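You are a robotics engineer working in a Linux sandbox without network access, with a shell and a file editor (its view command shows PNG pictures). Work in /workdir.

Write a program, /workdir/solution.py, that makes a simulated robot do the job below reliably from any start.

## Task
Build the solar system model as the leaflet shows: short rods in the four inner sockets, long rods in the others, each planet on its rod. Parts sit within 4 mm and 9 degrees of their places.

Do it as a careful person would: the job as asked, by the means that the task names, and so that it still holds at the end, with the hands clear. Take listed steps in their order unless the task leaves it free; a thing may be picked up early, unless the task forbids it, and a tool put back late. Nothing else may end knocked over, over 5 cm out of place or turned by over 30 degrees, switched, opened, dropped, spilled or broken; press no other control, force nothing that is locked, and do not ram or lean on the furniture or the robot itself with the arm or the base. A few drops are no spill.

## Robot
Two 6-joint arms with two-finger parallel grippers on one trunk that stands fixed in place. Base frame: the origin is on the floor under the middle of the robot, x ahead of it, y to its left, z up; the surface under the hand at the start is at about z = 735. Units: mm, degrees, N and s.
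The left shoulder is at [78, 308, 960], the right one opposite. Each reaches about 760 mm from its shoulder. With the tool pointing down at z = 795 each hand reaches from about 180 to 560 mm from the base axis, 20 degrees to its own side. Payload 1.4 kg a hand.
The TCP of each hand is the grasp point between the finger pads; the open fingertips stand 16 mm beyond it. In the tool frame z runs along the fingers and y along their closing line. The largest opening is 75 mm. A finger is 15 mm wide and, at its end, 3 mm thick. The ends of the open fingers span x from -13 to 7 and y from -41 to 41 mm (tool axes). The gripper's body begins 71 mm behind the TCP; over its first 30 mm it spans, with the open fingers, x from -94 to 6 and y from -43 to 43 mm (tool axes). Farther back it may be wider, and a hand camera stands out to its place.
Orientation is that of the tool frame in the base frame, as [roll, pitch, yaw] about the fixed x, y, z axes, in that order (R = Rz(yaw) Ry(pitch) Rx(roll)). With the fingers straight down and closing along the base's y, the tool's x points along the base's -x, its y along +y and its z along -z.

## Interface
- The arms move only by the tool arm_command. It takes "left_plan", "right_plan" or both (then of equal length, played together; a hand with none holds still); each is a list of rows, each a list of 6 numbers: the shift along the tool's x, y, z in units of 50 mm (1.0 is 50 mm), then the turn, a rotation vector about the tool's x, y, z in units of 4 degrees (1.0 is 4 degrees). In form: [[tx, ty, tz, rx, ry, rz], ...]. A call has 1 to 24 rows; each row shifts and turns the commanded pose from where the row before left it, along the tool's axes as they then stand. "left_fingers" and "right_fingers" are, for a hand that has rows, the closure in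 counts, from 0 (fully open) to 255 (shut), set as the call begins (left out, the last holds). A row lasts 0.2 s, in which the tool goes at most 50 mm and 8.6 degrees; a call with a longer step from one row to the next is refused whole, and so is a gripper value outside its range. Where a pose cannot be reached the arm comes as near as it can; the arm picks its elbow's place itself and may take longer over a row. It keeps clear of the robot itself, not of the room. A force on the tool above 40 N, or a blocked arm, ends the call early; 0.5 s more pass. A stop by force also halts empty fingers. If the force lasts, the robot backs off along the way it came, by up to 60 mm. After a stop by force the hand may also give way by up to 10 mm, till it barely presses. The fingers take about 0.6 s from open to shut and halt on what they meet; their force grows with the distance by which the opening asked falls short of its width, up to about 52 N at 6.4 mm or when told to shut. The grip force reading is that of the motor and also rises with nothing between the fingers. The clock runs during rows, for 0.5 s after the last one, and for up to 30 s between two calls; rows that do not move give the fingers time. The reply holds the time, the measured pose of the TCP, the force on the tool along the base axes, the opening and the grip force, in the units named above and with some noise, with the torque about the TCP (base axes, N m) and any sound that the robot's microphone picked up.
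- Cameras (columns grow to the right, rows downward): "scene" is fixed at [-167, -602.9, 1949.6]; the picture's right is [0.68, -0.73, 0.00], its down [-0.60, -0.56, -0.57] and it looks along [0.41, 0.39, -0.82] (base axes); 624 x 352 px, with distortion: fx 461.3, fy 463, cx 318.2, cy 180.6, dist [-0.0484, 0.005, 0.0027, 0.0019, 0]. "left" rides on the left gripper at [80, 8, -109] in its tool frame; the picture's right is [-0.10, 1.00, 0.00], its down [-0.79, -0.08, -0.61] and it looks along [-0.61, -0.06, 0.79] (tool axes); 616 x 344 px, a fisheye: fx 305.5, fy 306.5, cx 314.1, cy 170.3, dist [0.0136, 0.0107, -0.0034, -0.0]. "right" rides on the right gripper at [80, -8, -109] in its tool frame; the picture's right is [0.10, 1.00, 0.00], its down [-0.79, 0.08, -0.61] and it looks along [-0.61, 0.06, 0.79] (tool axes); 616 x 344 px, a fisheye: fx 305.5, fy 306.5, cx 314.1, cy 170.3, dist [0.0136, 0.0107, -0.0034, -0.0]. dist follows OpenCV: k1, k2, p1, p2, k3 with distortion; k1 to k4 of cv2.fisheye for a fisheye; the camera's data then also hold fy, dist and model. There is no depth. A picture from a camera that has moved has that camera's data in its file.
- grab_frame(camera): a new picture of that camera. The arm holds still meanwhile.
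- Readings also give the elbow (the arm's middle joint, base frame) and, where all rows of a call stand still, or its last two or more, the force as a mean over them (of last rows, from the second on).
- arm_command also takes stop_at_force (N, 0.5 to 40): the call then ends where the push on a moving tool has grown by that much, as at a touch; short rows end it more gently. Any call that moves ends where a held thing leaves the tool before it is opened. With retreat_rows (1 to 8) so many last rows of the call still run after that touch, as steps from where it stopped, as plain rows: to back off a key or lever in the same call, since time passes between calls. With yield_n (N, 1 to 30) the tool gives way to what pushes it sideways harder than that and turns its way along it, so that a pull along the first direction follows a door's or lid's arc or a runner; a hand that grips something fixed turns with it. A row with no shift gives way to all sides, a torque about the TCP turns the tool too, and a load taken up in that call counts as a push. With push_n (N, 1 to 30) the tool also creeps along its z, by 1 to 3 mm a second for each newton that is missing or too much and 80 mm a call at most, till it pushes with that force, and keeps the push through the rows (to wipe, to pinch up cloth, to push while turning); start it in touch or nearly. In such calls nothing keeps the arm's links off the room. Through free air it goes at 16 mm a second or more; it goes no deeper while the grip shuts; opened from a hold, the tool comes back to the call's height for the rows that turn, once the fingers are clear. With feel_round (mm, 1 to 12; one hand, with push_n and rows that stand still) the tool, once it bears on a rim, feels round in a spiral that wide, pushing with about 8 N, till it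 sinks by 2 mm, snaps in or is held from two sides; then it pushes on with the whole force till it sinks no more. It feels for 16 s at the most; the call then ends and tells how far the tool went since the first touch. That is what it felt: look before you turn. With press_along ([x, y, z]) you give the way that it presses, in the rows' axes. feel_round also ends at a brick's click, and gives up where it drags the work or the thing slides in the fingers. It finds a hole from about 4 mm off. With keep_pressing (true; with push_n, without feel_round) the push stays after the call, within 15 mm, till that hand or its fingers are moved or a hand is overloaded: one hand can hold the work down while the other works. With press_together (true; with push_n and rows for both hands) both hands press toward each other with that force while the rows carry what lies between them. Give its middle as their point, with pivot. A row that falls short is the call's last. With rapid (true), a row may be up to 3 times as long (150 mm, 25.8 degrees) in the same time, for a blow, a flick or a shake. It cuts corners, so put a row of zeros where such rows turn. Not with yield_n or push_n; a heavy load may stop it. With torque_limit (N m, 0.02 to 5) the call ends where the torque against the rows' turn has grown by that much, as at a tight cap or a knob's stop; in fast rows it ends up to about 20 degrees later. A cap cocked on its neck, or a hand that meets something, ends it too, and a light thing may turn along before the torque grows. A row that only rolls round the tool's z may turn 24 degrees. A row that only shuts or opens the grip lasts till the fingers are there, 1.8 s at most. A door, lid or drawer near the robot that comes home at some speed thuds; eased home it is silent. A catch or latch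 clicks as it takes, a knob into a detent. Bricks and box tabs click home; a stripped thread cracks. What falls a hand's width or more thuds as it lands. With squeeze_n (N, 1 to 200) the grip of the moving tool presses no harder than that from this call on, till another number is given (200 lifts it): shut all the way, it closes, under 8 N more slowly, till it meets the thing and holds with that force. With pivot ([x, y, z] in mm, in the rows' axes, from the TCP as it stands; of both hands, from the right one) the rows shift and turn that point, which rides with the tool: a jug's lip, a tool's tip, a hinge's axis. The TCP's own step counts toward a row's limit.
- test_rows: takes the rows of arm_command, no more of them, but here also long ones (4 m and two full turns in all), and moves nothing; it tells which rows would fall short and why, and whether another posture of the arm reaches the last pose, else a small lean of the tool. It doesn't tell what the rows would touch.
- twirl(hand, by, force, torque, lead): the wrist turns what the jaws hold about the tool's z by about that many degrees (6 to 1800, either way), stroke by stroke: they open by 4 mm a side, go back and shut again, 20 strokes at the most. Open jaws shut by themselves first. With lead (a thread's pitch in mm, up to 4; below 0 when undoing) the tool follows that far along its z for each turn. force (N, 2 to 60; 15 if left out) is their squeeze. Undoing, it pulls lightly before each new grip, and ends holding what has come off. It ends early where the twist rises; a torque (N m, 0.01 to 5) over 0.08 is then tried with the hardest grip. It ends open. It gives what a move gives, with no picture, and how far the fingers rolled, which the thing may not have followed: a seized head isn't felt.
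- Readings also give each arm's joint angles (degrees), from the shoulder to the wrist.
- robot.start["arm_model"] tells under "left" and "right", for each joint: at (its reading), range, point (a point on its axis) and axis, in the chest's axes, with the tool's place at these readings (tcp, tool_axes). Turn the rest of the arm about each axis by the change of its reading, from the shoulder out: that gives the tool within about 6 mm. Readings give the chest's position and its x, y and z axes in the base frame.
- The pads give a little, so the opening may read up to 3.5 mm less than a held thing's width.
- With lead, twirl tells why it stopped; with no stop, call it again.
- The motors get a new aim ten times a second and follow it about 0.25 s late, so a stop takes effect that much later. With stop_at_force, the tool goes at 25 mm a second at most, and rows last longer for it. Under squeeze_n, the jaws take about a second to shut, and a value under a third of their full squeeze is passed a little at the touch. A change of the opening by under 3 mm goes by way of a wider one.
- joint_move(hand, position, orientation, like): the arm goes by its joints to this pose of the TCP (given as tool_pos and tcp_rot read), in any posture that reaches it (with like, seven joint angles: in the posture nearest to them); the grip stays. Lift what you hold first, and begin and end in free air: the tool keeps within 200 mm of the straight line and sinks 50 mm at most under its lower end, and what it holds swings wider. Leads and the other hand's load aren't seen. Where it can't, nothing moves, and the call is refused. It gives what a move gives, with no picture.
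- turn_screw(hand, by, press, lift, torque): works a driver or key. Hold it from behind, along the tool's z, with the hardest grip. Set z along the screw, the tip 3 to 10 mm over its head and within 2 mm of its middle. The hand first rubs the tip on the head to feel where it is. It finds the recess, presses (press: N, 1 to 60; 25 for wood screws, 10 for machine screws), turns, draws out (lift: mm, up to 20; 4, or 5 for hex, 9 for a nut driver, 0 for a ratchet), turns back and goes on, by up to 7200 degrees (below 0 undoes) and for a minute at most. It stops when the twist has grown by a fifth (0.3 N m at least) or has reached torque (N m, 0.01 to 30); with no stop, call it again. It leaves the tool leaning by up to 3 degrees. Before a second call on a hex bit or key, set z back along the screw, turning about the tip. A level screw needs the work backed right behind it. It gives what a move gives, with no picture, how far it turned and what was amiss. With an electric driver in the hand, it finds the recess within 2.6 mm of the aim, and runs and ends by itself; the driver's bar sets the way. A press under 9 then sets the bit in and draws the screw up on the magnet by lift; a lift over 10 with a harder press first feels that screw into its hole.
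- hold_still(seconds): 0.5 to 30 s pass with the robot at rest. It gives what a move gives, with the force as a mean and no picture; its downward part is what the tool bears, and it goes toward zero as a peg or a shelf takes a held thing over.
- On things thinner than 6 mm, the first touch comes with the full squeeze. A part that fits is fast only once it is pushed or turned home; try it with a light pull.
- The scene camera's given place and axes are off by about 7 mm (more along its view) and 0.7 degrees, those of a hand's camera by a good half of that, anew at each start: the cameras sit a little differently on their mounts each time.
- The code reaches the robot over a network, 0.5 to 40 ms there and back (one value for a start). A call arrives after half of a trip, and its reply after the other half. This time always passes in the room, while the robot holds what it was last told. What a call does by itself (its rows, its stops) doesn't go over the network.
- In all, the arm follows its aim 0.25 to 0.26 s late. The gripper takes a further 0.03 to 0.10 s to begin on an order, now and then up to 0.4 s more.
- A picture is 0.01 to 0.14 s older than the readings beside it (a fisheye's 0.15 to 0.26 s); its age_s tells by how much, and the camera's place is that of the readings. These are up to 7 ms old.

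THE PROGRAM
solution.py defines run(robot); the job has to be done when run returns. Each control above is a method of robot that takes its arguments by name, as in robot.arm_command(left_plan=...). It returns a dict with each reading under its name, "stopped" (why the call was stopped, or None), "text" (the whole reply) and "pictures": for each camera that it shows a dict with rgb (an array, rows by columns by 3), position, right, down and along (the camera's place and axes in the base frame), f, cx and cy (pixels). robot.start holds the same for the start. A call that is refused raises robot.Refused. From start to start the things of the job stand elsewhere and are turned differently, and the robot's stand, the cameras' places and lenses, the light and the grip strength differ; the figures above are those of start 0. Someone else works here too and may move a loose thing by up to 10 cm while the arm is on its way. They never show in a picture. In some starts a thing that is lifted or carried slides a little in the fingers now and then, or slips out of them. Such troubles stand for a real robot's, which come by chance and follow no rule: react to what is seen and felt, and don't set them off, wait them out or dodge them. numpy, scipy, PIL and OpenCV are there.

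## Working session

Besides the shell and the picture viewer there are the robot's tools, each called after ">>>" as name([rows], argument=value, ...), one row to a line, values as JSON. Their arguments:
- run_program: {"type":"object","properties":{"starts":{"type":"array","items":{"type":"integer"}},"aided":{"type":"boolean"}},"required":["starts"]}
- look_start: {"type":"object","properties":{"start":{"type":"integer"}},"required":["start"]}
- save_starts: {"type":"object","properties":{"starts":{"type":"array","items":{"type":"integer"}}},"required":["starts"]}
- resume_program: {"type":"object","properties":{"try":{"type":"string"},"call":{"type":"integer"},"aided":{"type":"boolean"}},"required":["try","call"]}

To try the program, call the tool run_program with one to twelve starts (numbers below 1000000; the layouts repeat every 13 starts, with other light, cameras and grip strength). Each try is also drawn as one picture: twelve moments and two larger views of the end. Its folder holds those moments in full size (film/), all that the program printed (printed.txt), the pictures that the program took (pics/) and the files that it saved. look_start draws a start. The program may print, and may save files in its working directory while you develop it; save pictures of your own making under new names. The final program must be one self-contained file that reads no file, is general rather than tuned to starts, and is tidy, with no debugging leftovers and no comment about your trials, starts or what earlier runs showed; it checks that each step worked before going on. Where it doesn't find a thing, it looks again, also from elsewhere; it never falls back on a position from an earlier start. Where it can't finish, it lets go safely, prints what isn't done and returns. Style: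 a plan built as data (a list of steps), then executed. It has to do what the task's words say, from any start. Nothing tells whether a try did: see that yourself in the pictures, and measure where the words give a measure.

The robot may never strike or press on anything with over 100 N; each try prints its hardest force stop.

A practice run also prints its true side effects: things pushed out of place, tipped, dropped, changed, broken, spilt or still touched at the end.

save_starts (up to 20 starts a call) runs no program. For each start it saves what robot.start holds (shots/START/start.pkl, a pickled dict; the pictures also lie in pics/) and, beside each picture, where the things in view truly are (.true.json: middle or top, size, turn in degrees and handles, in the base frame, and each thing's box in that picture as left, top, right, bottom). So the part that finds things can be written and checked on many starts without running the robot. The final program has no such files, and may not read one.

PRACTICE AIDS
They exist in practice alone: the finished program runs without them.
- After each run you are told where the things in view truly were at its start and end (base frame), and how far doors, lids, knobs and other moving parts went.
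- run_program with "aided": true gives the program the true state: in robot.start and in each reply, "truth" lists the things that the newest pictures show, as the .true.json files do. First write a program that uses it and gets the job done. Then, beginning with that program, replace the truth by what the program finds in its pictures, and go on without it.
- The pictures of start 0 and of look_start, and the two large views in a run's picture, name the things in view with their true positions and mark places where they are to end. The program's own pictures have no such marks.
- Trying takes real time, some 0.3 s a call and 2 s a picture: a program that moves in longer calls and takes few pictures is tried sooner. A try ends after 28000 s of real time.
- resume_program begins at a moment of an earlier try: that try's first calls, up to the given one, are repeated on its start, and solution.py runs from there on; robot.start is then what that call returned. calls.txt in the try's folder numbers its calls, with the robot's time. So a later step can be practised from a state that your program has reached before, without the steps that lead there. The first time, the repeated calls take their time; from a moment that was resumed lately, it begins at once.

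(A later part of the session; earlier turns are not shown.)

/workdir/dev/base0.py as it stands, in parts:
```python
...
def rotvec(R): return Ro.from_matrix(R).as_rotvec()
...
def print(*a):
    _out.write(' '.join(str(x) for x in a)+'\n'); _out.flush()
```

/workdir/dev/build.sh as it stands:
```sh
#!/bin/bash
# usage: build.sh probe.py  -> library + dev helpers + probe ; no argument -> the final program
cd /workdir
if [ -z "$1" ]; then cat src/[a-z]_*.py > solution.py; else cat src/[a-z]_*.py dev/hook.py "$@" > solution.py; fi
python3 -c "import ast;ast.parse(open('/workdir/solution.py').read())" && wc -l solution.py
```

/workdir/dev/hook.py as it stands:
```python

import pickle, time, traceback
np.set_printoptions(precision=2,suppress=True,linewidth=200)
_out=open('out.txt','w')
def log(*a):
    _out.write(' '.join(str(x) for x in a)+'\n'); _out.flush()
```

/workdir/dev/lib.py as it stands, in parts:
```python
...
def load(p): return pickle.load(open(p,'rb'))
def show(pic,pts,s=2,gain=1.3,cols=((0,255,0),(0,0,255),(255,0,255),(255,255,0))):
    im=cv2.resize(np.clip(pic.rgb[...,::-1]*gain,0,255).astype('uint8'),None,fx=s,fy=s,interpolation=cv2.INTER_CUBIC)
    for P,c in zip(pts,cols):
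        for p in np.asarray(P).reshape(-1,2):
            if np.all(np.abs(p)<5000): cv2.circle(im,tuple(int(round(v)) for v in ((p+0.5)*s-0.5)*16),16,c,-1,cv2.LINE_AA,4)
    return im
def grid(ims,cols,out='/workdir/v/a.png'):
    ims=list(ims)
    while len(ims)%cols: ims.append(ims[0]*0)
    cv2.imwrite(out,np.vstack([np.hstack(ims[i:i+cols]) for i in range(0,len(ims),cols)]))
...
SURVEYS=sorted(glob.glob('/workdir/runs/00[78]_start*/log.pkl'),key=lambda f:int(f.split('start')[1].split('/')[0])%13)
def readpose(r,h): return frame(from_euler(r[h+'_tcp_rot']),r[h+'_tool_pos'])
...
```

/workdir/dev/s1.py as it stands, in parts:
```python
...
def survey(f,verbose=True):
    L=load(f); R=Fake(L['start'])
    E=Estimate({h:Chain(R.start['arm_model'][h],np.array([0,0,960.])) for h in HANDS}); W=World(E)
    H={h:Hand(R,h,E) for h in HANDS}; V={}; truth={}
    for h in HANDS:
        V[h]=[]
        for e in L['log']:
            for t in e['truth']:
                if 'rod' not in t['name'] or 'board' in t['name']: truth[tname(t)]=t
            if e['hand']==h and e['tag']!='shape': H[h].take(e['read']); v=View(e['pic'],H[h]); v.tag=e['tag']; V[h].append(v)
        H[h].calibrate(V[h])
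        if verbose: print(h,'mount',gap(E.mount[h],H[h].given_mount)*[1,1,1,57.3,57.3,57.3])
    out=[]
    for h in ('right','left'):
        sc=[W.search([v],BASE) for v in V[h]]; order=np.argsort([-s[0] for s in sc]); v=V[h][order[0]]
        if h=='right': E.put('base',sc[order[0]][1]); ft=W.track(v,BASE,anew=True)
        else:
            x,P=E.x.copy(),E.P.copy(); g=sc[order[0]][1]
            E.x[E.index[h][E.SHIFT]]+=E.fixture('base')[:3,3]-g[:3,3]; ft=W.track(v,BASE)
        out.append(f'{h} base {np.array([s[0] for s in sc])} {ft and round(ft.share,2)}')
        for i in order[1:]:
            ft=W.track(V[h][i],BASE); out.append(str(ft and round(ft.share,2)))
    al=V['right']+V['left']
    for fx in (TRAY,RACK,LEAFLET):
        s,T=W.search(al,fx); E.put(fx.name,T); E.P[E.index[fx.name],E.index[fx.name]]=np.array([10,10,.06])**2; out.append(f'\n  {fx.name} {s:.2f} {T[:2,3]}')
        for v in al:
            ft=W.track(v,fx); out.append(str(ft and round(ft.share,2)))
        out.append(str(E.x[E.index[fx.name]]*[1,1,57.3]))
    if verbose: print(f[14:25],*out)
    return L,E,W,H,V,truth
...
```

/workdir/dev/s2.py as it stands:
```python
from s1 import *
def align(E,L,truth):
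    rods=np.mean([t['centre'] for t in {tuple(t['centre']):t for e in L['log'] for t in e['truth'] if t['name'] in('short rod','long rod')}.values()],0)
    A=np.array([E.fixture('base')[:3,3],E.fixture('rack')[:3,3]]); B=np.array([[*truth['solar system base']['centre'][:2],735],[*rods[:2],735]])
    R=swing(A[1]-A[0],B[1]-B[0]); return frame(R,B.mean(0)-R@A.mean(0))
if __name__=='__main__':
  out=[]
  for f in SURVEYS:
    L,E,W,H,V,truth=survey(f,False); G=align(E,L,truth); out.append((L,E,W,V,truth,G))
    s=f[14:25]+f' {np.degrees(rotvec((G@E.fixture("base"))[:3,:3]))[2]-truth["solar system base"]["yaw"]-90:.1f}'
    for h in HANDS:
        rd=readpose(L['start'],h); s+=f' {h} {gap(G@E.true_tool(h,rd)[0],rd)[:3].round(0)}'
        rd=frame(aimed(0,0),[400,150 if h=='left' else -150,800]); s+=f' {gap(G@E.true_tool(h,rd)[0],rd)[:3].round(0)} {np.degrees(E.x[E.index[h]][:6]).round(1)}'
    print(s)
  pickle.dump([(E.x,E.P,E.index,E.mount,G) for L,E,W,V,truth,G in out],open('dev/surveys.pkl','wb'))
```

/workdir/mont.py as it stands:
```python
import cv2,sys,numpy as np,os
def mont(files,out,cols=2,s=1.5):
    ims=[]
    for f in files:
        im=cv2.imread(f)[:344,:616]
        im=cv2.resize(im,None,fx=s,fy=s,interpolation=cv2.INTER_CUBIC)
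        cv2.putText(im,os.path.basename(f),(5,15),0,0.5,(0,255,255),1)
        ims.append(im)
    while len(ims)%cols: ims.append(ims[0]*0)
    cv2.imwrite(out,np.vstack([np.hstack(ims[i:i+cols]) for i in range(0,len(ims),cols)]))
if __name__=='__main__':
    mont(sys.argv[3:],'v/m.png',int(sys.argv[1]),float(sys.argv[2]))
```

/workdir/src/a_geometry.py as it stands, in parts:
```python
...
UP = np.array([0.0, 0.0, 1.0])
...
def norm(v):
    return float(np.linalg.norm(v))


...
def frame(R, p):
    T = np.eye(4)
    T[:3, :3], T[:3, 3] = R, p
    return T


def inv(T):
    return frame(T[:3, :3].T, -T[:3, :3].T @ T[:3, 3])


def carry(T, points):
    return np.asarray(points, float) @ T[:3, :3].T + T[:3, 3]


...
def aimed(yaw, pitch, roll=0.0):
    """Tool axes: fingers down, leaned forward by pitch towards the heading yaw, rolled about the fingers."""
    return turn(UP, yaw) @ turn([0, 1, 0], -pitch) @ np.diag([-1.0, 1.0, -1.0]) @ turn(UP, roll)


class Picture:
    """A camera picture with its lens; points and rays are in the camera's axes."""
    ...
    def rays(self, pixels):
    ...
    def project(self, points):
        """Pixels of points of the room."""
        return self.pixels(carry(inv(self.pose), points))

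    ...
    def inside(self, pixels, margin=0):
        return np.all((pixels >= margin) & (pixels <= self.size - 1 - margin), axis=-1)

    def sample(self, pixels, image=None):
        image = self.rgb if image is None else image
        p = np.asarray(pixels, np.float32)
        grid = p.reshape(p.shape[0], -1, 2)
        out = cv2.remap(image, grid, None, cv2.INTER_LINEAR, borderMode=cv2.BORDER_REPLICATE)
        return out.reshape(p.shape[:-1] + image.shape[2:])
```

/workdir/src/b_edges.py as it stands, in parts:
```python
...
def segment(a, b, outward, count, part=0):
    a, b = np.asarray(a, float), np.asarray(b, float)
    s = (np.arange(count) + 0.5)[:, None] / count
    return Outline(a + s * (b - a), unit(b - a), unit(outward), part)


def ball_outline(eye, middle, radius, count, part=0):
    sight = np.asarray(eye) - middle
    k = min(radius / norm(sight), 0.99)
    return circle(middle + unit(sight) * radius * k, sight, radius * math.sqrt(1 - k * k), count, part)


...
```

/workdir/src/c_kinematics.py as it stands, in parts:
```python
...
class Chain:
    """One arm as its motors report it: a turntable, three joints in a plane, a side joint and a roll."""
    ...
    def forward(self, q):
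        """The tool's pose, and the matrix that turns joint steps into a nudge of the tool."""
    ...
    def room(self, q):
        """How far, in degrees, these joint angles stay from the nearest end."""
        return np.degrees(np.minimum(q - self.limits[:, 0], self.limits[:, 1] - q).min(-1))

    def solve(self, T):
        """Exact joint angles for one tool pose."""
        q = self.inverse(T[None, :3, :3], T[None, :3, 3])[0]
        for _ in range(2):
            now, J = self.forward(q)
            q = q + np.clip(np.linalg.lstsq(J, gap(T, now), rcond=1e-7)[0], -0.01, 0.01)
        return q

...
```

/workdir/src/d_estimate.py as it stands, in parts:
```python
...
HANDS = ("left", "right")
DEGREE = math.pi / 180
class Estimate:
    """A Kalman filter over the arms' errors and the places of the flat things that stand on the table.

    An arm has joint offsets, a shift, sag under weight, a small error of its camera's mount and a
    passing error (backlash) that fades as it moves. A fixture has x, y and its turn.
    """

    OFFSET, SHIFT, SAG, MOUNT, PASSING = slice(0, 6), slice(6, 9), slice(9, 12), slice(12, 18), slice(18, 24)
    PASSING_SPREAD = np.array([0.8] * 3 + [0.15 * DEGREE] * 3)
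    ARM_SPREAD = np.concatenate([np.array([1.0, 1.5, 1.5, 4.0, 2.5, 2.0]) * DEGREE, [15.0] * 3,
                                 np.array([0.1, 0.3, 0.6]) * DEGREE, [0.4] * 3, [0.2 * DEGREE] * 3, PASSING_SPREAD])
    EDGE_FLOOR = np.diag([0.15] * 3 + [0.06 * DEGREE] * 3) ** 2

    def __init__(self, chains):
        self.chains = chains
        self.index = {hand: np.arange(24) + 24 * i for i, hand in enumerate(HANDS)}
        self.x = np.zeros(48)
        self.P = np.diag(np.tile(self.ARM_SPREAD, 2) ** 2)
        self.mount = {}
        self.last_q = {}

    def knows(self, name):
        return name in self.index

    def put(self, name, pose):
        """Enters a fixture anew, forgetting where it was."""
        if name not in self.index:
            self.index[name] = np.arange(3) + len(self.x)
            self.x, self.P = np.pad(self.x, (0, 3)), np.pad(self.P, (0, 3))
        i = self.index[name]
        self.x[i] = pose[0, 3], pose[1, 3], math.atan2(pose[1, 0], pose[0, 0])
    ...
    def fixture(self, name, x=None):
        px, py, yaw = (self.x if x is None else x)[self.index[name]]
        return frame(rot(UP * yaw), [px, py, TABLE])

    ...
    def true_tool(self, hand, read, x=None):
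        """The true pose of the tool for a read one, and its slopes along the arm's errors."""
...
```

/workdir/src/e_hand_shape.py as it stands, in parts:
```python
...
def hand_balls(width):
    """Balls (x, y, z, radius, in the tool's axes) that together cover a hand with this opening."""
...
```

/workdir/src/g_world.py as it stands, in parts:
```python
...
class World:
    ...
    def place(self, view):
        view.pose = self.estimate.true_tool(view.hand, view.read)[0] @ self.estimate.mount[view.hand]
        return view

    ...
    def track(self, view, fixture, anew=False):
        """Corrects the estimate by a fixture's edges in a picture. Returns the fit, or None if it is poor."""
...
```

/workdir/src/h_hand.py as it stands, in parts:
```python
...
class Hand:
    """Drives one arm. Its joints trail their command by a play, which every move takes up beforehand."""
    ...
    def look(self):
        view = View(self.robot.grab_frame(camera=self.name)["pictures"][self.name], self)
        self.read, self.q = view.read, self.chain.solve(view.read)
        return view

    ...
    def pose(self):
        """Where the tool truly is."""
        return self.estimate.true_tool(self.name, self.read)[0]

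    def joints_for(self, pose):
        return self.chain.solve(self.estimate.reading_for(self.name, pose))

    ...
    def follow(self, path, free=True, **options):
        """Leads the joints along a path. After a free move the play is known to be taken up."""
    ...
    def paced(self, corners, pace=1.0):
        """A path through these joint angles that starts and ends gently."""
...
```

View /workdir/v/a.png

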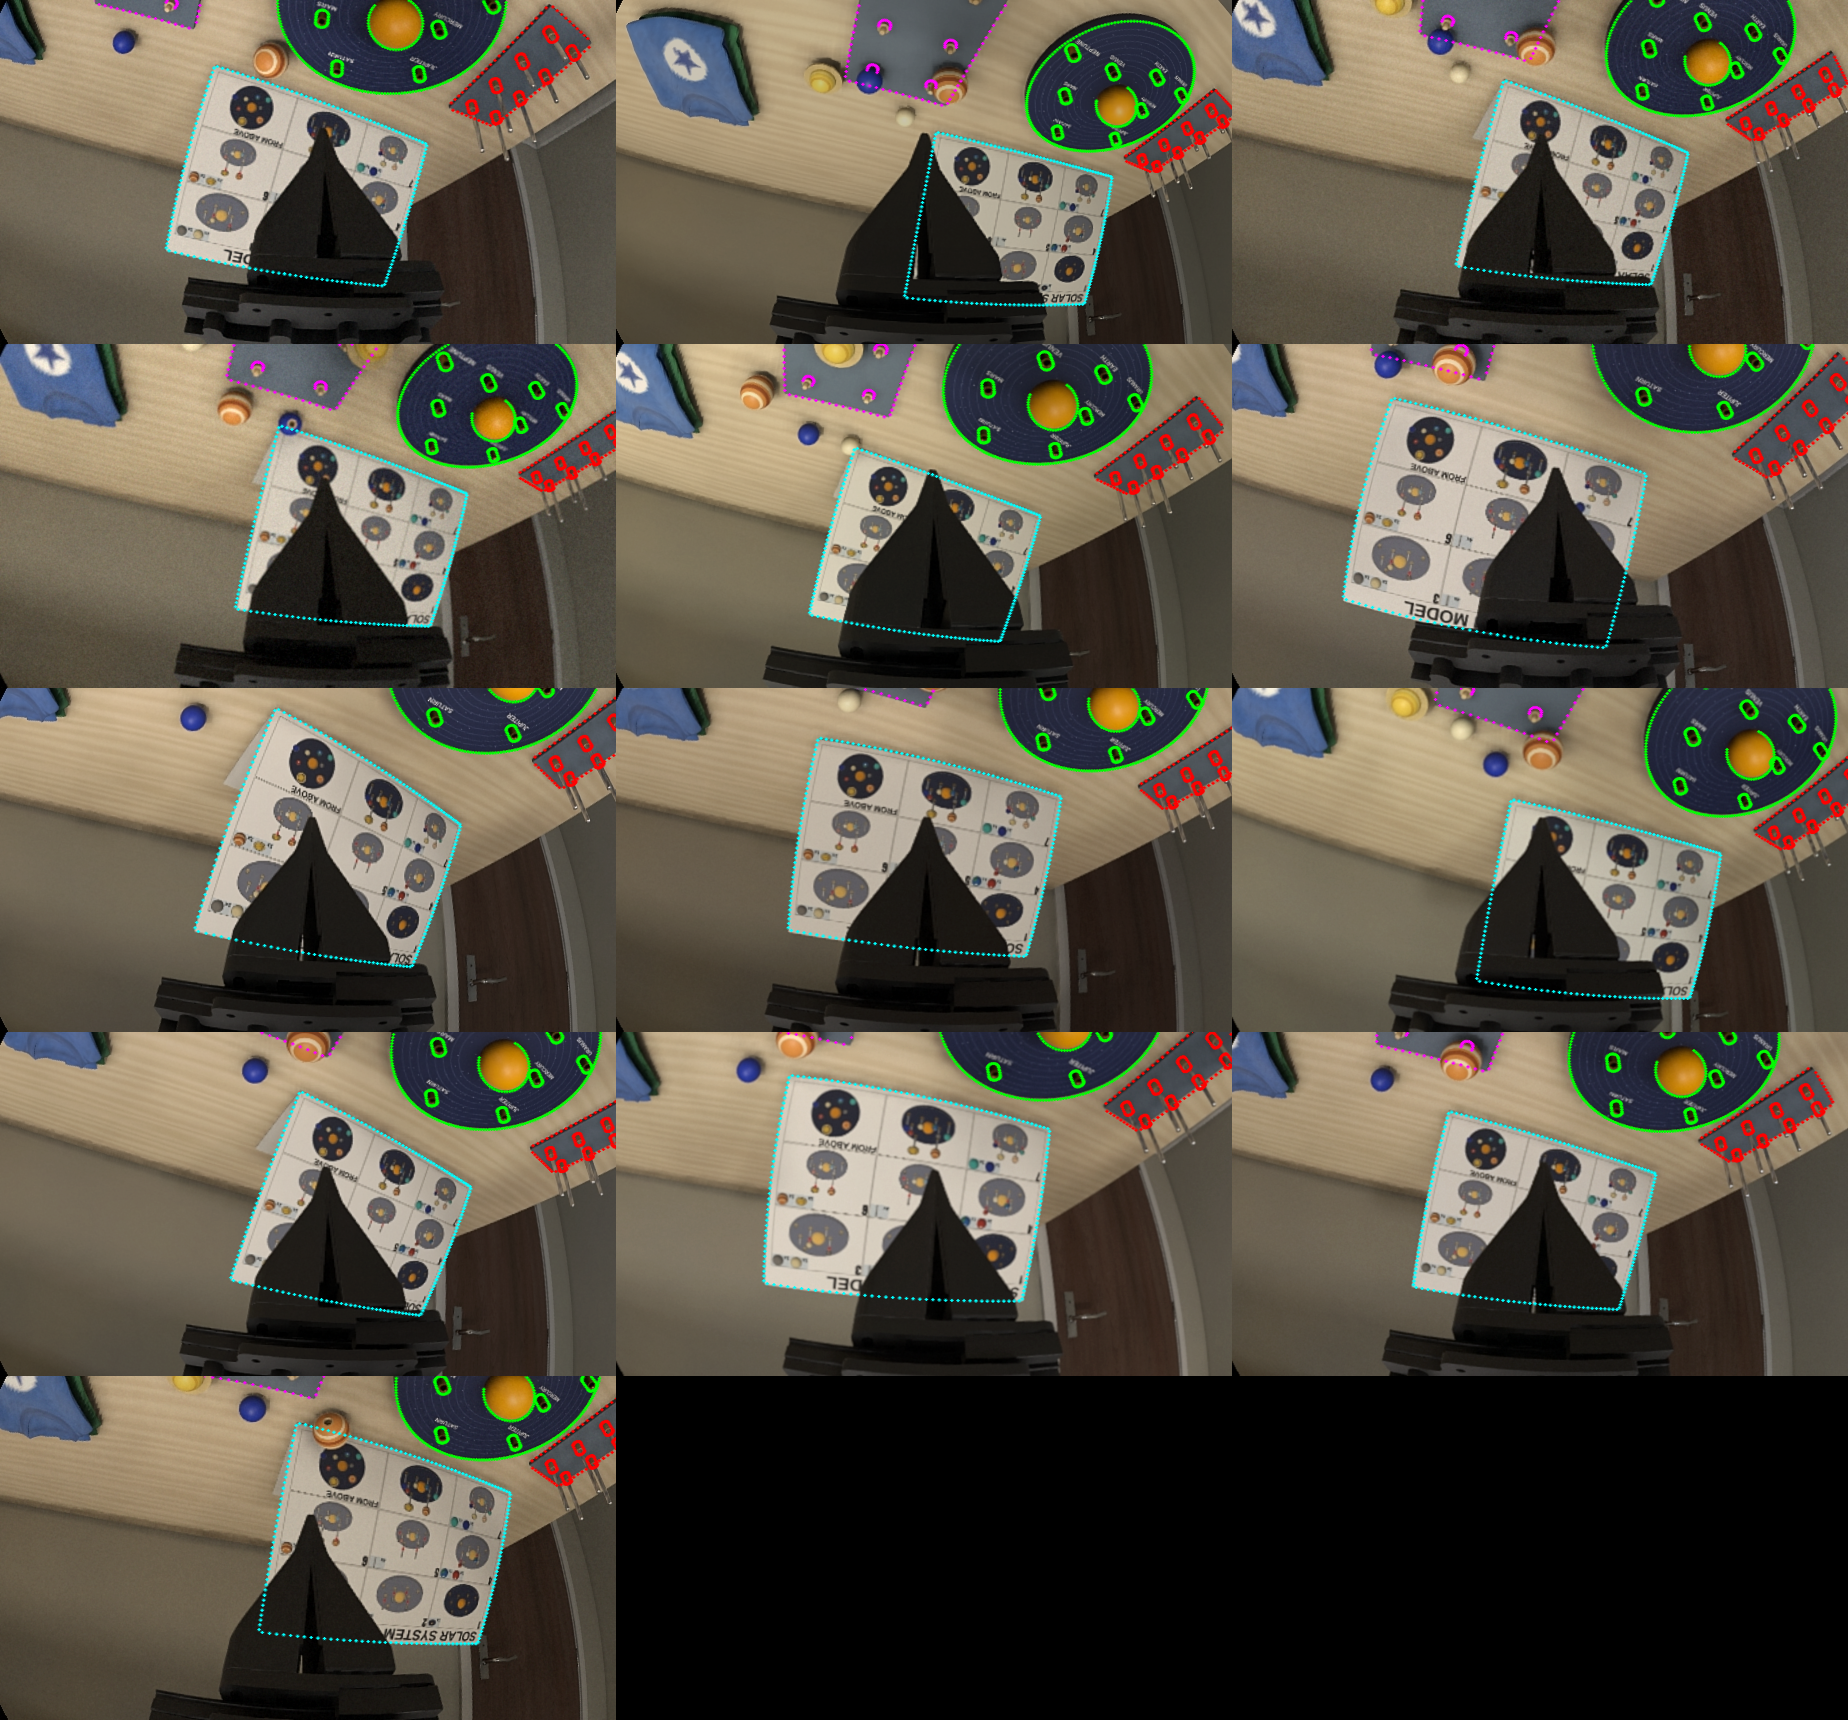

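```bash
cd /workdir; python3 - <<'E'
s=open('/workdir/src/d_estimate.py').read()
s=s.replace("np.array([1.0, 1.5, 1.5, 4.0, 2.5, 2.0]) * DEGREE, [15.0] * 3,","np.array([1.0, 2.5, 1.5, 3.5, 2.0, 2.5]) * DEGREE, [60.0] * 3,")
s=s.replace("""        self.last_q = {}

""","""        self.last_q = {}
        for hand, y in zip(HANDS, (150, -150)):
            self.pin(hand, frame(aimed(0, 0), [370, y, 850]), 5.0)

    def pin(self, hand, read, mm):
        \"\"\"Enters that, whatever the joints' errors, the fingertips lie about this near to their reading here.\"\"\"
        H = np.zeros((3, len(self.x)))
        H[:, self.index[hand]] = self.true_tool(hand, read)[1][:3]
        self.P = self.P - self.P @ H.T @ np.linalg.solve(H @ self.P @ H.T + mm * mm * np.eye(3), H @ self.P)

""")
open('/workdir/src/d_estimate.py','w').write(s)
s=open('/workdir/dev/s1.py').read()
s=s.replace("""            x,P=E.x.copy(),E.P.copy(); g=sc[order[0]][1]
            E.x[E.index[h][E.SHIFT]]+=E.fixture('base')[:3,3]-g[:3,3]; ft=W.track(v,BASE)""","""            ft=W.track(v,BASE)""")
open('/workdir/dev/s1.py','w').write(s)
E
cat > dev/s3.py <<'E'
from s2 import *
RAD=dict(Mercury=12,Venus=15.5,Earth=16,Mars=13.5,Jupiter=25,Saturn=20,Uranus=18.5,Neptune=17.5)
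rows=[]; stats={n:[] for n in RAD}; keep=[]
for f in SURVEYS:
    L,E,W,H,V,truth=survey(f,False); G=align(E,L,truth); row=[]
    print(f[14:25],G[:2,3],np.degrees(rotvec(G[:3,:3]))[2].round(1),[n for n in RAD if n not in truth])
    al=[W.place(v) for v in V['right']+V['left']]; keep.append((f,E,al,truth,G))
    for n,r in RAD.items():
        crop=np.zeros((100,100,3),'uint8')
        if n in truth:
            c=carry(inv(G),truth[n]['centre']); best=0
            for v in al:
                o=ball_outline(v.pose[:3,3],c,r*.6,12).points; px=v.project(o)
                if v.inside(px,6).all() and v.sample(px,v.blocked).max()<.5:
                    stats[n].append([np.median(v.sample(px,im)) for im in(v.warmth,v.green,v.light)])
                    sz=np.ptp(px[:,0])
                    if sz>best:
                        best=sz; m=v.project(c); s=sz*1.4
                        crop=np.clip(cv2.warpAffine(v.rgb,np.array([[s/50,0,m[0]-s],[0,s/50,m[1]-s]]),(100,100),flags=cv2.INTER_CUBIC|cv2.WARP_INVERSE_MAP)[...,::-1]*1.2,0,255).astype('uint8')
        row.append(crop)
    rows.append(np.vstack(row))
cv2.imwrite('v/a.png',np.hstack(rows)); pickle.dump(keep,open('dev/keep.pkl','wb'))
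for n,s in stats.items():
    if s: print(n,len(s),np.percentile(s,[3,50,97],axis=0).T.tolist().__repr__() and np.percentile(s,[3,50,97],axis=0).T.round(2).tolist())
E
python3 dev/s3.py
```

```text
008_start13 [ 8.16 -9.16] 0.5 ['Neptune']
007_start1/ [ 3.26 -7.8 ] 0.1 ['Neptune']
008_start15 [3.29 2.61] -0.2 ['Neptune']
008_start16 [ 3.73 -0.43] -0.2 ['Neptune']
007_start4/ [ 4.82 -2.63] -0.2 ['Neptune']
008_start18 [  5.5  -10.72] 0.3 ['Neptune']
008_start19 [5.94 1.53] -0.4 ['Neptune']
008_start20 [8.42 7.8 ] -0.5 ['Neptune']
008_start21 [3.05 0.32] -0.4 ['Neptune']
008_start22 [1.05 0.23] 0.2 ['Neptune']
008_start23 [6.82 7.17] -0.5 ['Neptune']
008_start24 [5.22 6.98] -0.6 ['Neptune']
008_start25 [3.2  2.51] -0.2 ['Neptune']
Mercury 35 [[0.07, 0.15, 0.24], [-0.0, 0.01, 0.03], [-0.62, -0.38, -0.25]]
Venus 70 [[0.29, 0.32, 0.35], [0.06, 0.07, 0.08], [-0.03, 0.09, 0.23]]
Earth 31 [[-1.08, -0.73, -0.38], [0.09, 0.13, 0.31], [-0.85, -0.59, -0.45]]
Mars 32 [[1.02, 1.29, 1.38], [-0.33, -0.29, -0.21], [-0.99, -0.67, -0.52]]
Jupiter 71 [[0.71, 0.87, 1.1], [0.05, 0.06, 0.09], [-0.36, -0.2, -0.04]]
Saturn 59 [[0.8, 0.93, 1.1], [0.25, 0.29, 0.36], [-0.3, -0.12, -0.02]]
Uranus 39 [[-0.69, -0.63, -0.52], [0.35, 0.39, 0.41], [-0.47, -0.28, -0.12]]
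```

View /workdir/v/a.png

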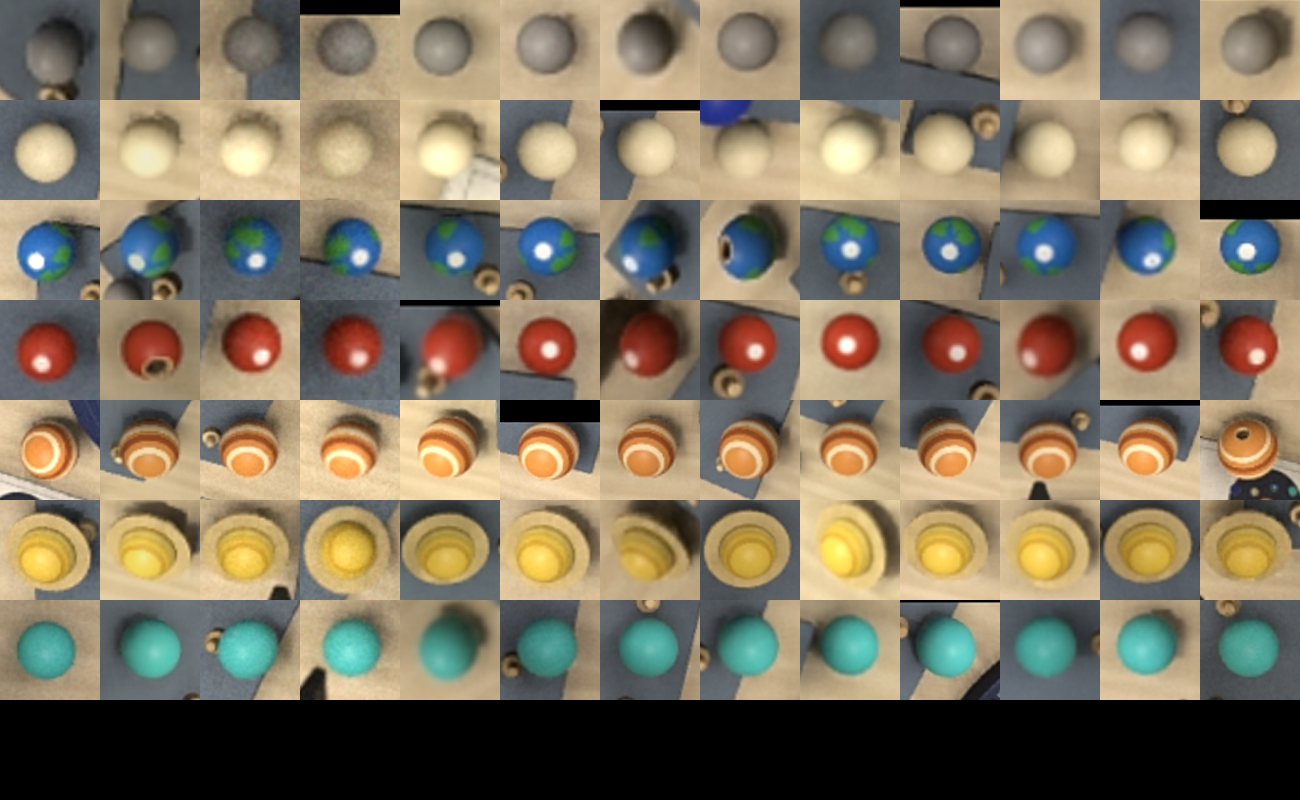

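```bash
cd /workdir; cat > dev/p6.py <<'E'
def run(robot):
    E=Estimate({h:Chain(robot.start['arm_model'][h],np.array([0,0,960.])) for h in HANDS})
    H={h:Hand(robot,h,E) for h in HANDS}; L=[]
    def go(h,p,yaw,pitch,roll=0,**k):
        T=frame(aimed(yaw,pitch,roll),p); q=H[h].joints_for(T)
        H[h].follow(H[h].paced([q]),**k)
    go('left',(290,470,1020),0,5)
    h=H['right']
    go('right',(330,-250,950),0,0)
    for y in(-300,-100):
      for z in (755,850):
        for yaw,pitch in((0,0),(90,0),(0,-20),(90,20)):
            pts=[(330,y,z)]+[(x,y,z) for x in range(290,90,-10)]
            qs=[h.joints_for(frame(aimed(yaw,pitch),p)) for p in pts]
            rows=[]; last=h.chain.forward(h.command)[0]
            for p in pts:
                T=frame(aimed(yaw,pitch),p); D=inv(last)@T; last=T
                rows.append([*map(float,D[:3,3]/50),*map(float,np.degrees(rotvec(D[:3,:3]))/4)])
            t=robot.test_rows(right_plan=rows)['text']
            log(y,z,yaw,pitch,'room',np.array([h.chain.room(q) for q in qs[1::2]]).round(0),t[:330])
    for p,yaw,pitch in(((400,-250,1000),100,20),((420,-150,900),120,30),((380,-450,1000),-60,30)):
        go('right',p,yaw,pitch); v=h.look(); L.append(v)
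    pickle.dump([(v.raw,v.given) for v in L],open('log.pkl','wb'))
E
dev/build.sh dev/p6.py
```

```text
1004 solution.py
```

>>> run_program(starts=[6], aided=true)

```text
start 6: the program ran to its end; ended at 19 s after 25 calls; force stops 0; side effects: none; picture: runs/009_start6/film.png
truly, at the start (base frame, mm): solar system base middle [363.0, 22.0, 766.0], turned -91.0 degrees; short rod middle [254.0, 294.0, 773.0], turned -95.0 degrees; small grey planet middle [223.0, -379.0, 746.0], turned 52.0 degrees; short rod middle [249.0, 234.0, 773.0], turned -95.0 degrees; cream planet middle [385.0, -196.0, 758.0], turned -86.0 degrees; short rod middle [314.0, 289.0, 773.0], turned -95.0 degrees; blue and green planet middle [216.0, -293.0, 758.0], turned 140.0 degrees; short rod middle [309.0, 229.0, 773.0], turned -95.0 degrees; red planet middle [174.0, -238.0, 748.0], turned 161.0 degrees; long rod middle [373.0, 284.0, 790.0], turned -95.0 degrees; striped orange planet middle [512.0, -391.0, 760.0], turned 135.0 degrees; long rod middle [368.0, 224.0, 790.0], turned -95.0 degrees; ringed yellow planet middle [387.0, -389.0, 754.0], turned -65.0 degrees; long rod middle [433.0, 279.0, 790.0], turned -95.0 degrees; teal planet middle [259.0, -223.0, 761.0], turned 28.0 degrees; long rod middle [428.0, 219.0, 790.0], turned -95.0 degrees
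truly, at the end (base frame, mm): solar system base middle [363.0, 22.0, 766.0], turned -91.0 degrees; short rod middle [254.0, 294.0, 773.0], turned -95.0 degrees; small grey planet middle [223.0, -379.0, 746.0], turned 52.0 degrees; short rod middle [249.0, 234.0, 773.0], turned -95.0 degrees; cream planet middle [385.0, -196.0, 758.0], turned -86.0 degrees; short rod middle [314.0, 289.0, 773.0], turned -95.0 degrees; blue and green planet middle [216.0, -293.0, 758.0], turned 140.0 degrees; short rod middle [309.0, 229.0, 773.0], turned -95.0 degrees; red planet middle [174.0, -238.0, 748.0], turned 161.0 degrees; long rod middle [373.0, 284.0, 790.0], turned -95.0 degrees; striped orange planet middle [512.0, -391.0, 760.0], turned 135.0 degrees; long rod middle [368.0, 224.0, 790.0], turned -95.0 degrees; ringed yellow planet middle [387.0, -389.0, 754.0], turned -65.0 degrees; long rod middle [433.0, 279.0, 790.0], turned -95.0 degrees; teal planet middle [259.0, -223.0, 761.0], turned 28.0 degrees; long rod middle [428.0, 219.0, 790.0], turned -95.0 degrees
```

```bash
cd /workdir; cat runs/009_start6/out.txt; ls runs/009_start6/film; cat runs/009_start6/film/*.json 2>/dev/null | head -5; python3 mont.py 3 1.0 $(ls runs/009_start6/pics/*.png | grep -v 000_) shots/3/pics/000_scene.png shots/4/pics/000_scene.png shots/8/pics/000_scene.png
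```

```text
-300 755 0 0 room [41. 36. 31. 26. 21. 17. 12.  8.  4. -1.] right hand would fall short: row 11, 12, 13, 14, 15, 16, 17, 18, 19, 20, 21 (row 11: the arm would meet the robot's body; short by 8.0 mm and 0.0 degrees; no clear posture reaches the last pose from here)
-300 755 90 0 room [31. 26. 22. 17. 13.  9.  4.  1. -3. -6.] right hand would fall short: row 9, 10, 11, 12, 13, 14, 15, 16, 17, 18, 19, 20, 21 (row 9: the arm would meet the robot's body; short by 10.0 mm and 0.0 degrees; no clear posture reaches the last pose from here)
-300 755 0 -20 room [42. 45. 48. 45. 40. 35. 30. 25. 20. 16.] right hand would fall short: row 16, 17, 18, 19, 20, 21 (row 16: the arm would meet the robot's body; short by 9.0 mm and 0.0 degrees; no clear posture reaches the last pose from here)
-300 755 90 20 room [24. 24. 21. 17. 12.  8.  4.  0. -3. -6.] right hand would fall short: row 9, 10, 11, 12, 13, 14, 15, 16, 17, 18, 19, 20, 21 (row 9: the arm would meet the robot's body; short by 10.0 mm and 0.0 degrees; no clear posture reaches the last pose from here)
-300 850 0 0 room [43. 44. 39. 35. 31. 27. 24. 20. 17. 15.] right hand would fall short: row 9, 10, 11, 12, 13, 14, 15, 16, 17, 18, 19, 20, 21 (row 9: the arm would meet the robot's body; short by 10.0 mm and 0.0 degrees; no clear posture reaches the last pose from here)
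-300 850 90 0 room [39. 35. 31. 27. 24. 21. 18. 16. 14. 12.] right hand would fall short: row 11, 12, 13, 14, 15, 16, 17, 18, 19, 20, 21 (row 11: the arm would meet the robot's body; short by 10.0 mm and 0.0 degrees; no clear posture reaches the last pose from here)
-300 850 0 -20 room [24. 26. 28. 29. 30. 31. 32. 31. 27. 23.] right hand would fall short: row 13, 14, 15, 16, 17, 18, 19, 20, 21 (row 13: the arm would meet the robot's body; short by 8.0 mm and 0.0 degrees; no clear posture reaches the last pose from here)
-300 850 90 20 room [24. 24. 23. 22. 22. 21. 18. 16. 14. 10.] right hand would fall short: row 11, 12, 13, 14, 15, 16, 17, 18, 19, 20, 21 (row 11: the arm would meet the robot's body; short by 11.0 mm and 0.0 degrees; no clear posture reaches the last pose from here)
-100 755 0 0 room [58. 54. 50. 46. 42. 39. 35. 32. 30. 28.] right hand would fall short: row 15, 16, 17, 18, 19, 20, 21 (row 15: the arm would meet the robot's body; short by 13.0 mm and 0.0 degrees; no clear posture reaches the last pose from here)
-100 755 90 0 room [57. 53. 50. 47. 44. 41. 39. 37. 36. 35.] right hand would fall short: row 9, 10, 11, 12, 13, 14, 15, 16, 17, 18, 19, 20, 21 (row 9: the arm would meet the robot's body; short by 9.0 mm and 0.0 degrees; no clear posture reaches the last pose from here)
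-100 755 0 -20 room [36. 39. 42. 45. 48. 51. 49. 45. 41. 38.] right hand would fall short: row 16, 17, 18, 19, 20, 21 (row 16: the arm would meet the robot's body; short by 9.0 mm and 0.0 degrees; no clear posture reaches the last pose from here)
-100 755 90 20 room [42. 38. 34. 30. 27. 24. 21. 19. 17. 15.] right hand would fall short: row 9, 10, 11, 12, 13, 14, 15, 16, 17, 18, 19, 20, 21 (row 9: the arm would meet the robot's body; short by 9.0 mm and 0.0 degrees; no clear posture reaches the last pose from here)
-100 850 0 0 room [39. 40. 41. 42. 43. 43. 43. 41. 38. 36.] right hand would fall short: row 15, 16, 17, 18, 19, 20, 21 (row 15: the arm would meet the robot's body; short by 12.0 mm and 0.0 degrees; no clear posture reaches the last pose from here)
-100 850 90 0 room [39. 40. 41. 42. 43. 43. 43. 43. 44. 43.] right hand would fall short: row 11, 12, 13, 14, 15, 16, 17, 18, 19, 20, 21 (row 11: the arm would meet the robot's body; short by 10.0 mm and 0.0 degrees; no clear posture reaches the last pose from here)
-100 850 0 -20 room [20. 23. 25. 27. 29. 31. 33. 35. 36. 38.] right hand would fall short: row 14, 15, 16, 17, 18, 19, 20, 21 (row 14: the arm would meet the robot's body; short by 8.0 mm and 0.0 degrees; no clear posture reaches the last pose from here)
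-100 850 90 20 room [50. 46. 42. 39. 36. 33. 31. 29. 27. 26.] right hand would fall short: row 11, 12, 13, 14, 15, 16, 17, 18, 19, 20, 21 (row 11: the arm would meet the robot's body; short by 10.0 mm and 0.0 degrees; no clear posture reaches the last pose from here)
00_0s.png
01_0s.png
02_5s.png
03_5s.png
04_5s.png
05_11s.png
06_11s.png
07_18s.png
08_18s.png
09_18s.png
10_19s.png
11_19s.png
```

View /workdir/v/m.png

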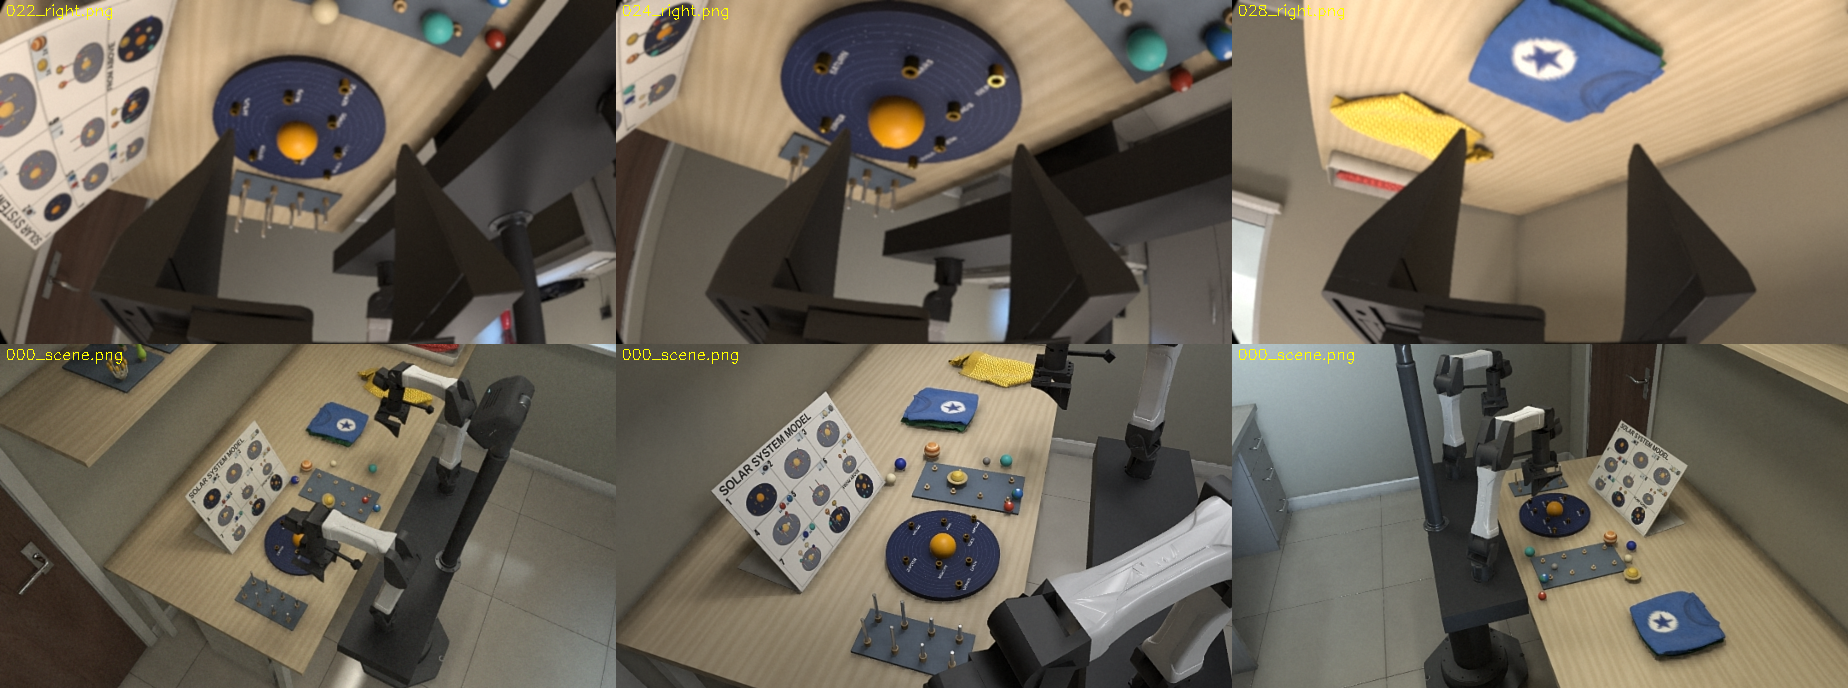

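```bash
cd /workdir; cat > dev/t2.py <<'E'
from lib import *
ims=[]
for st in (4,8,3,6,9,12):
    s=load(f'shots/{st}/start.pkl'); p=Picture(s['pictures']['scene'])
    box=[]
    for z in(893,843):
        c=[(140,450,z),(140,-450,z),(-140,-450,z),(-140,450,z)]
        box+=[segment(c[i],c[i-1],UP,60).points for i in range(4)]
    bs=[]
    for h in HANDS:
        T=readpose(s,h)
        for b in hand_balls(75): bs.append(ball_outline(p.pose[:3,3],carry(T,b[:3]),b[3],int(b[3]/2)+1).points)
    ims.append(show(p,[p.project(np.vstack(box)),p.project(np.vstack(bs))],1.5,1.6))
grid(ims,2)
E
python3 dev/t2.py
```

```text
(no output)
```

View /workdir/v/a.png

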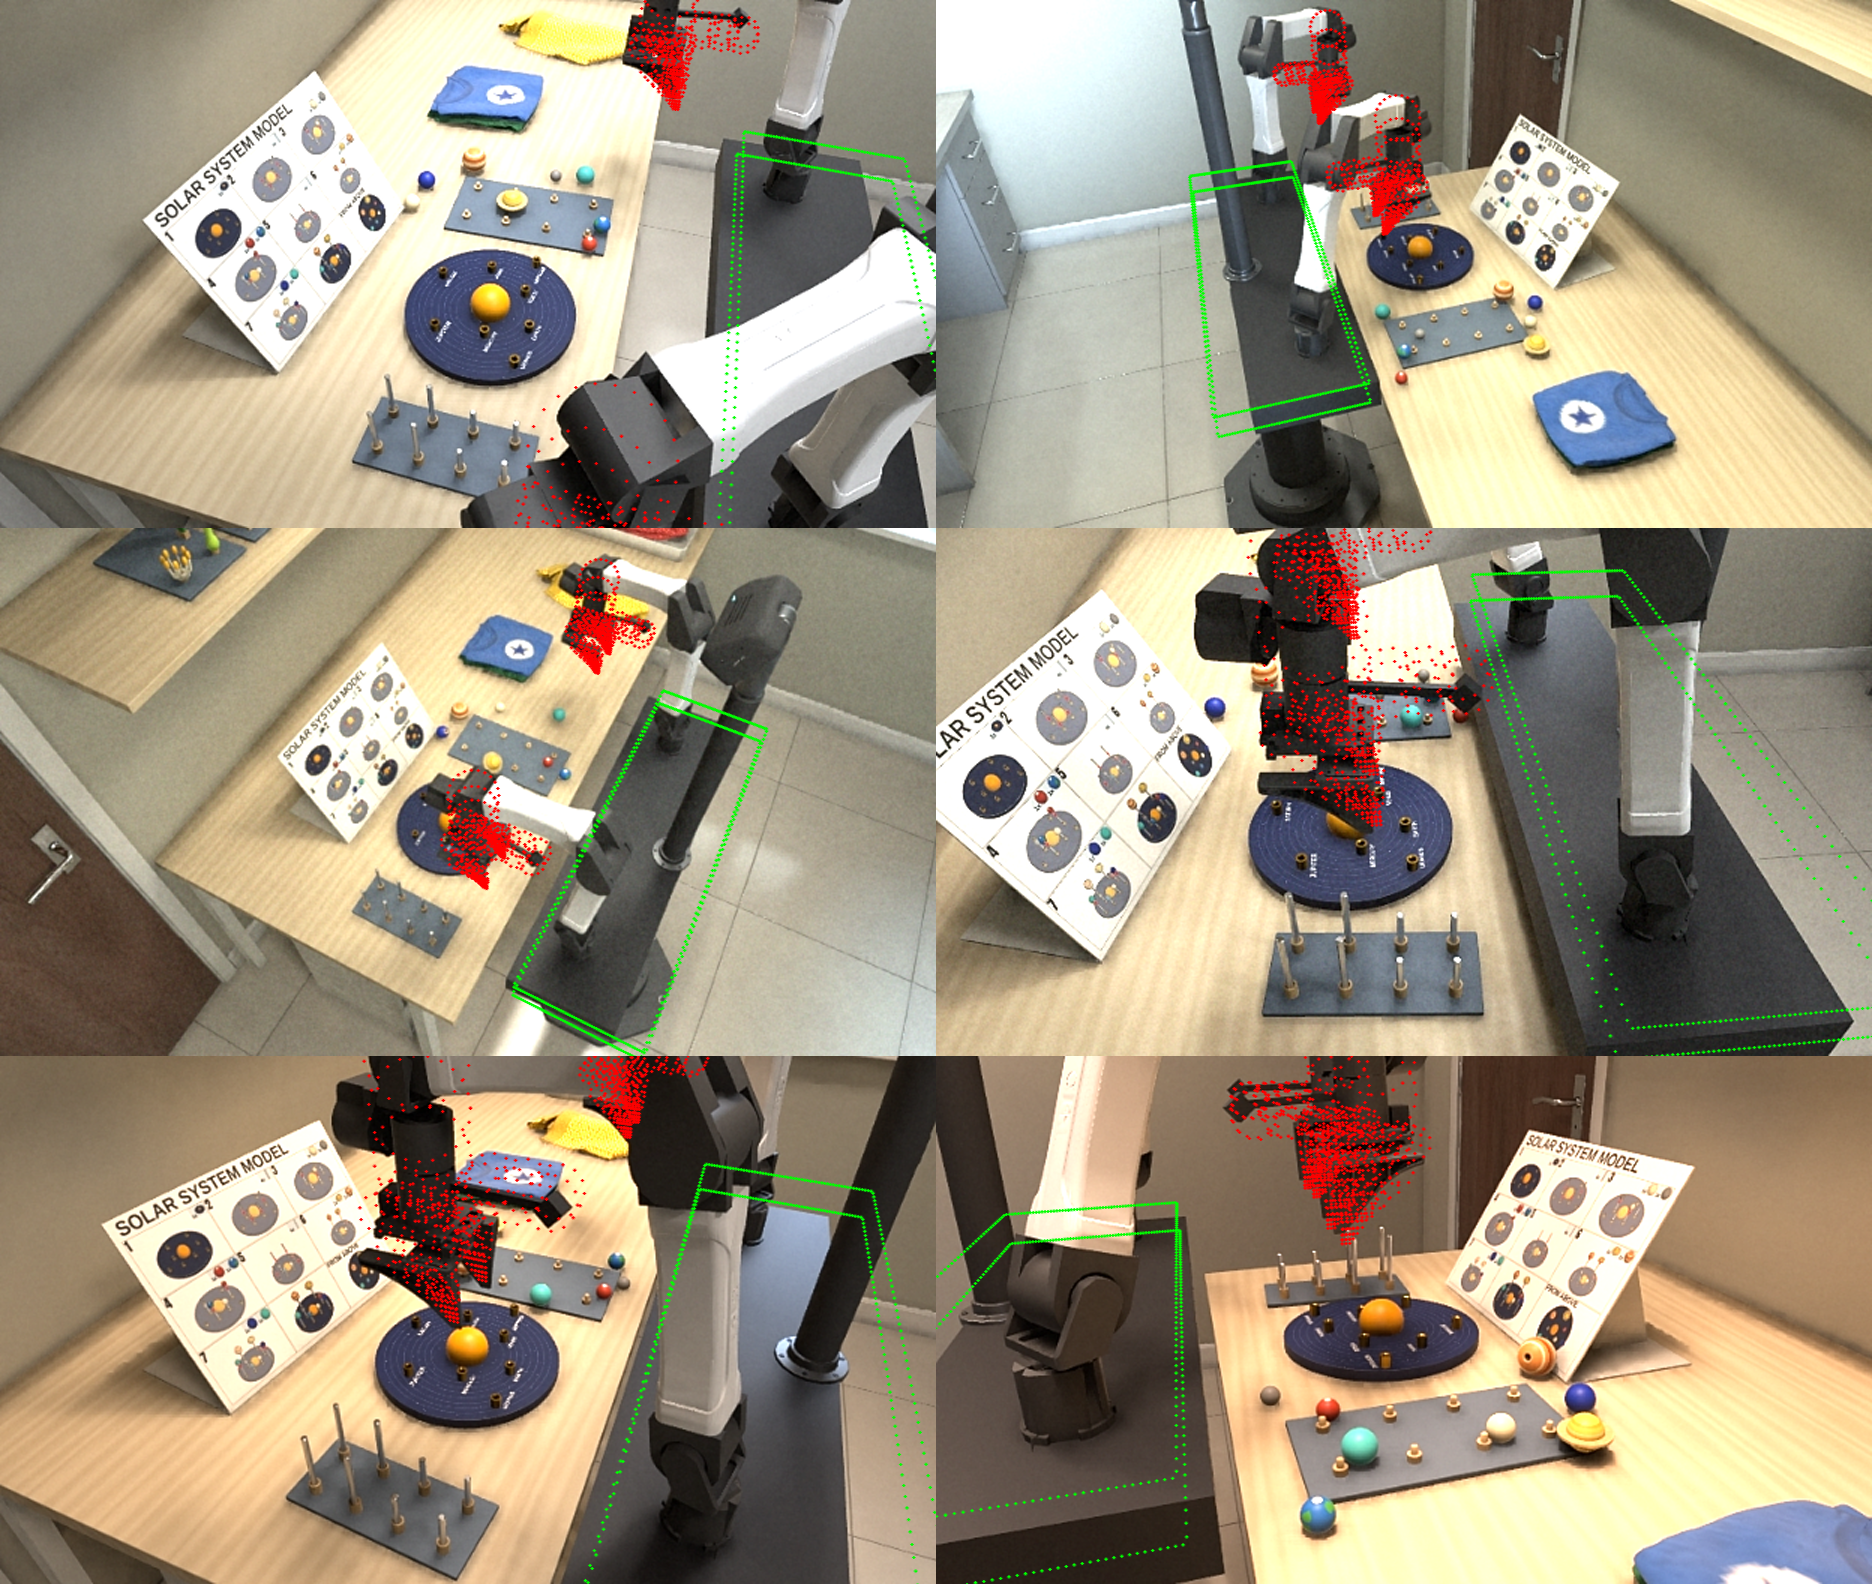

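```bash
cd /workdir; cat > dev/t3.py <<'E'
from lib import *
off={4:(0,0),8:(936,0),3:(0,528),6:(936,528),9:(0,1056),12:(936,1056)}
def tri(obs):
    A=np.zeros((3,3)); b=np.zeros(3)
    for st,px in obs:
        p=Picture(load(f'shots/{st}/start.pkl')['pictures']['scene']); d=p.pose[:3,:3]@p.rays((np.array(px,float)-off[st]+.5)/1.5-.5); M=np.eye(3)-np.outer(d,d); M/=norm(p.pose[:3,3]-[160,-450,860])**2; A+=M; b+=M@p.pose[:3,3]
    return np.linalg.solve(A,b)
print(tri([(4,(722,141)),(8,(1378,376)),(12,(1215,1493)),(6,(1456,603)),(3,(650,697))]))
print(tri([(8,(1379,404)),(12,(1223,1577))]), tri([(8,(1378,376)),(12,(1215,1493))]))
print(tri([(12,(1186,1217)),(3,(508,987))]))
E
python3 dev/t3.py; python3 - <<'E'
import cv2,numpy as np
a=cv2.imread('/workdir/shots/6/pics/000_scene.png')[0:230,140:400]; b=cv2.imread('/workdir/shots/12/pics/000_scene.png')[0:150,170:340]
f=lambda x,s:cv2.resize((255*(x/255.)**.5).astype('uint8'),None,fx=s,fy=s,interpolation=cv2.INTER_CUBIC)
a=f(a,3); b=f(b,4.6); cv2.imwrite('/workdir/v/a.png',np.hstack([a,b[:690]]))
E
```

```text
[ 163.4  -428.1   864.02]
[ 159.64 -414.92  782.99] [ 161.74 -399.36  844.49]
[153.58 447.43 865.58]
```

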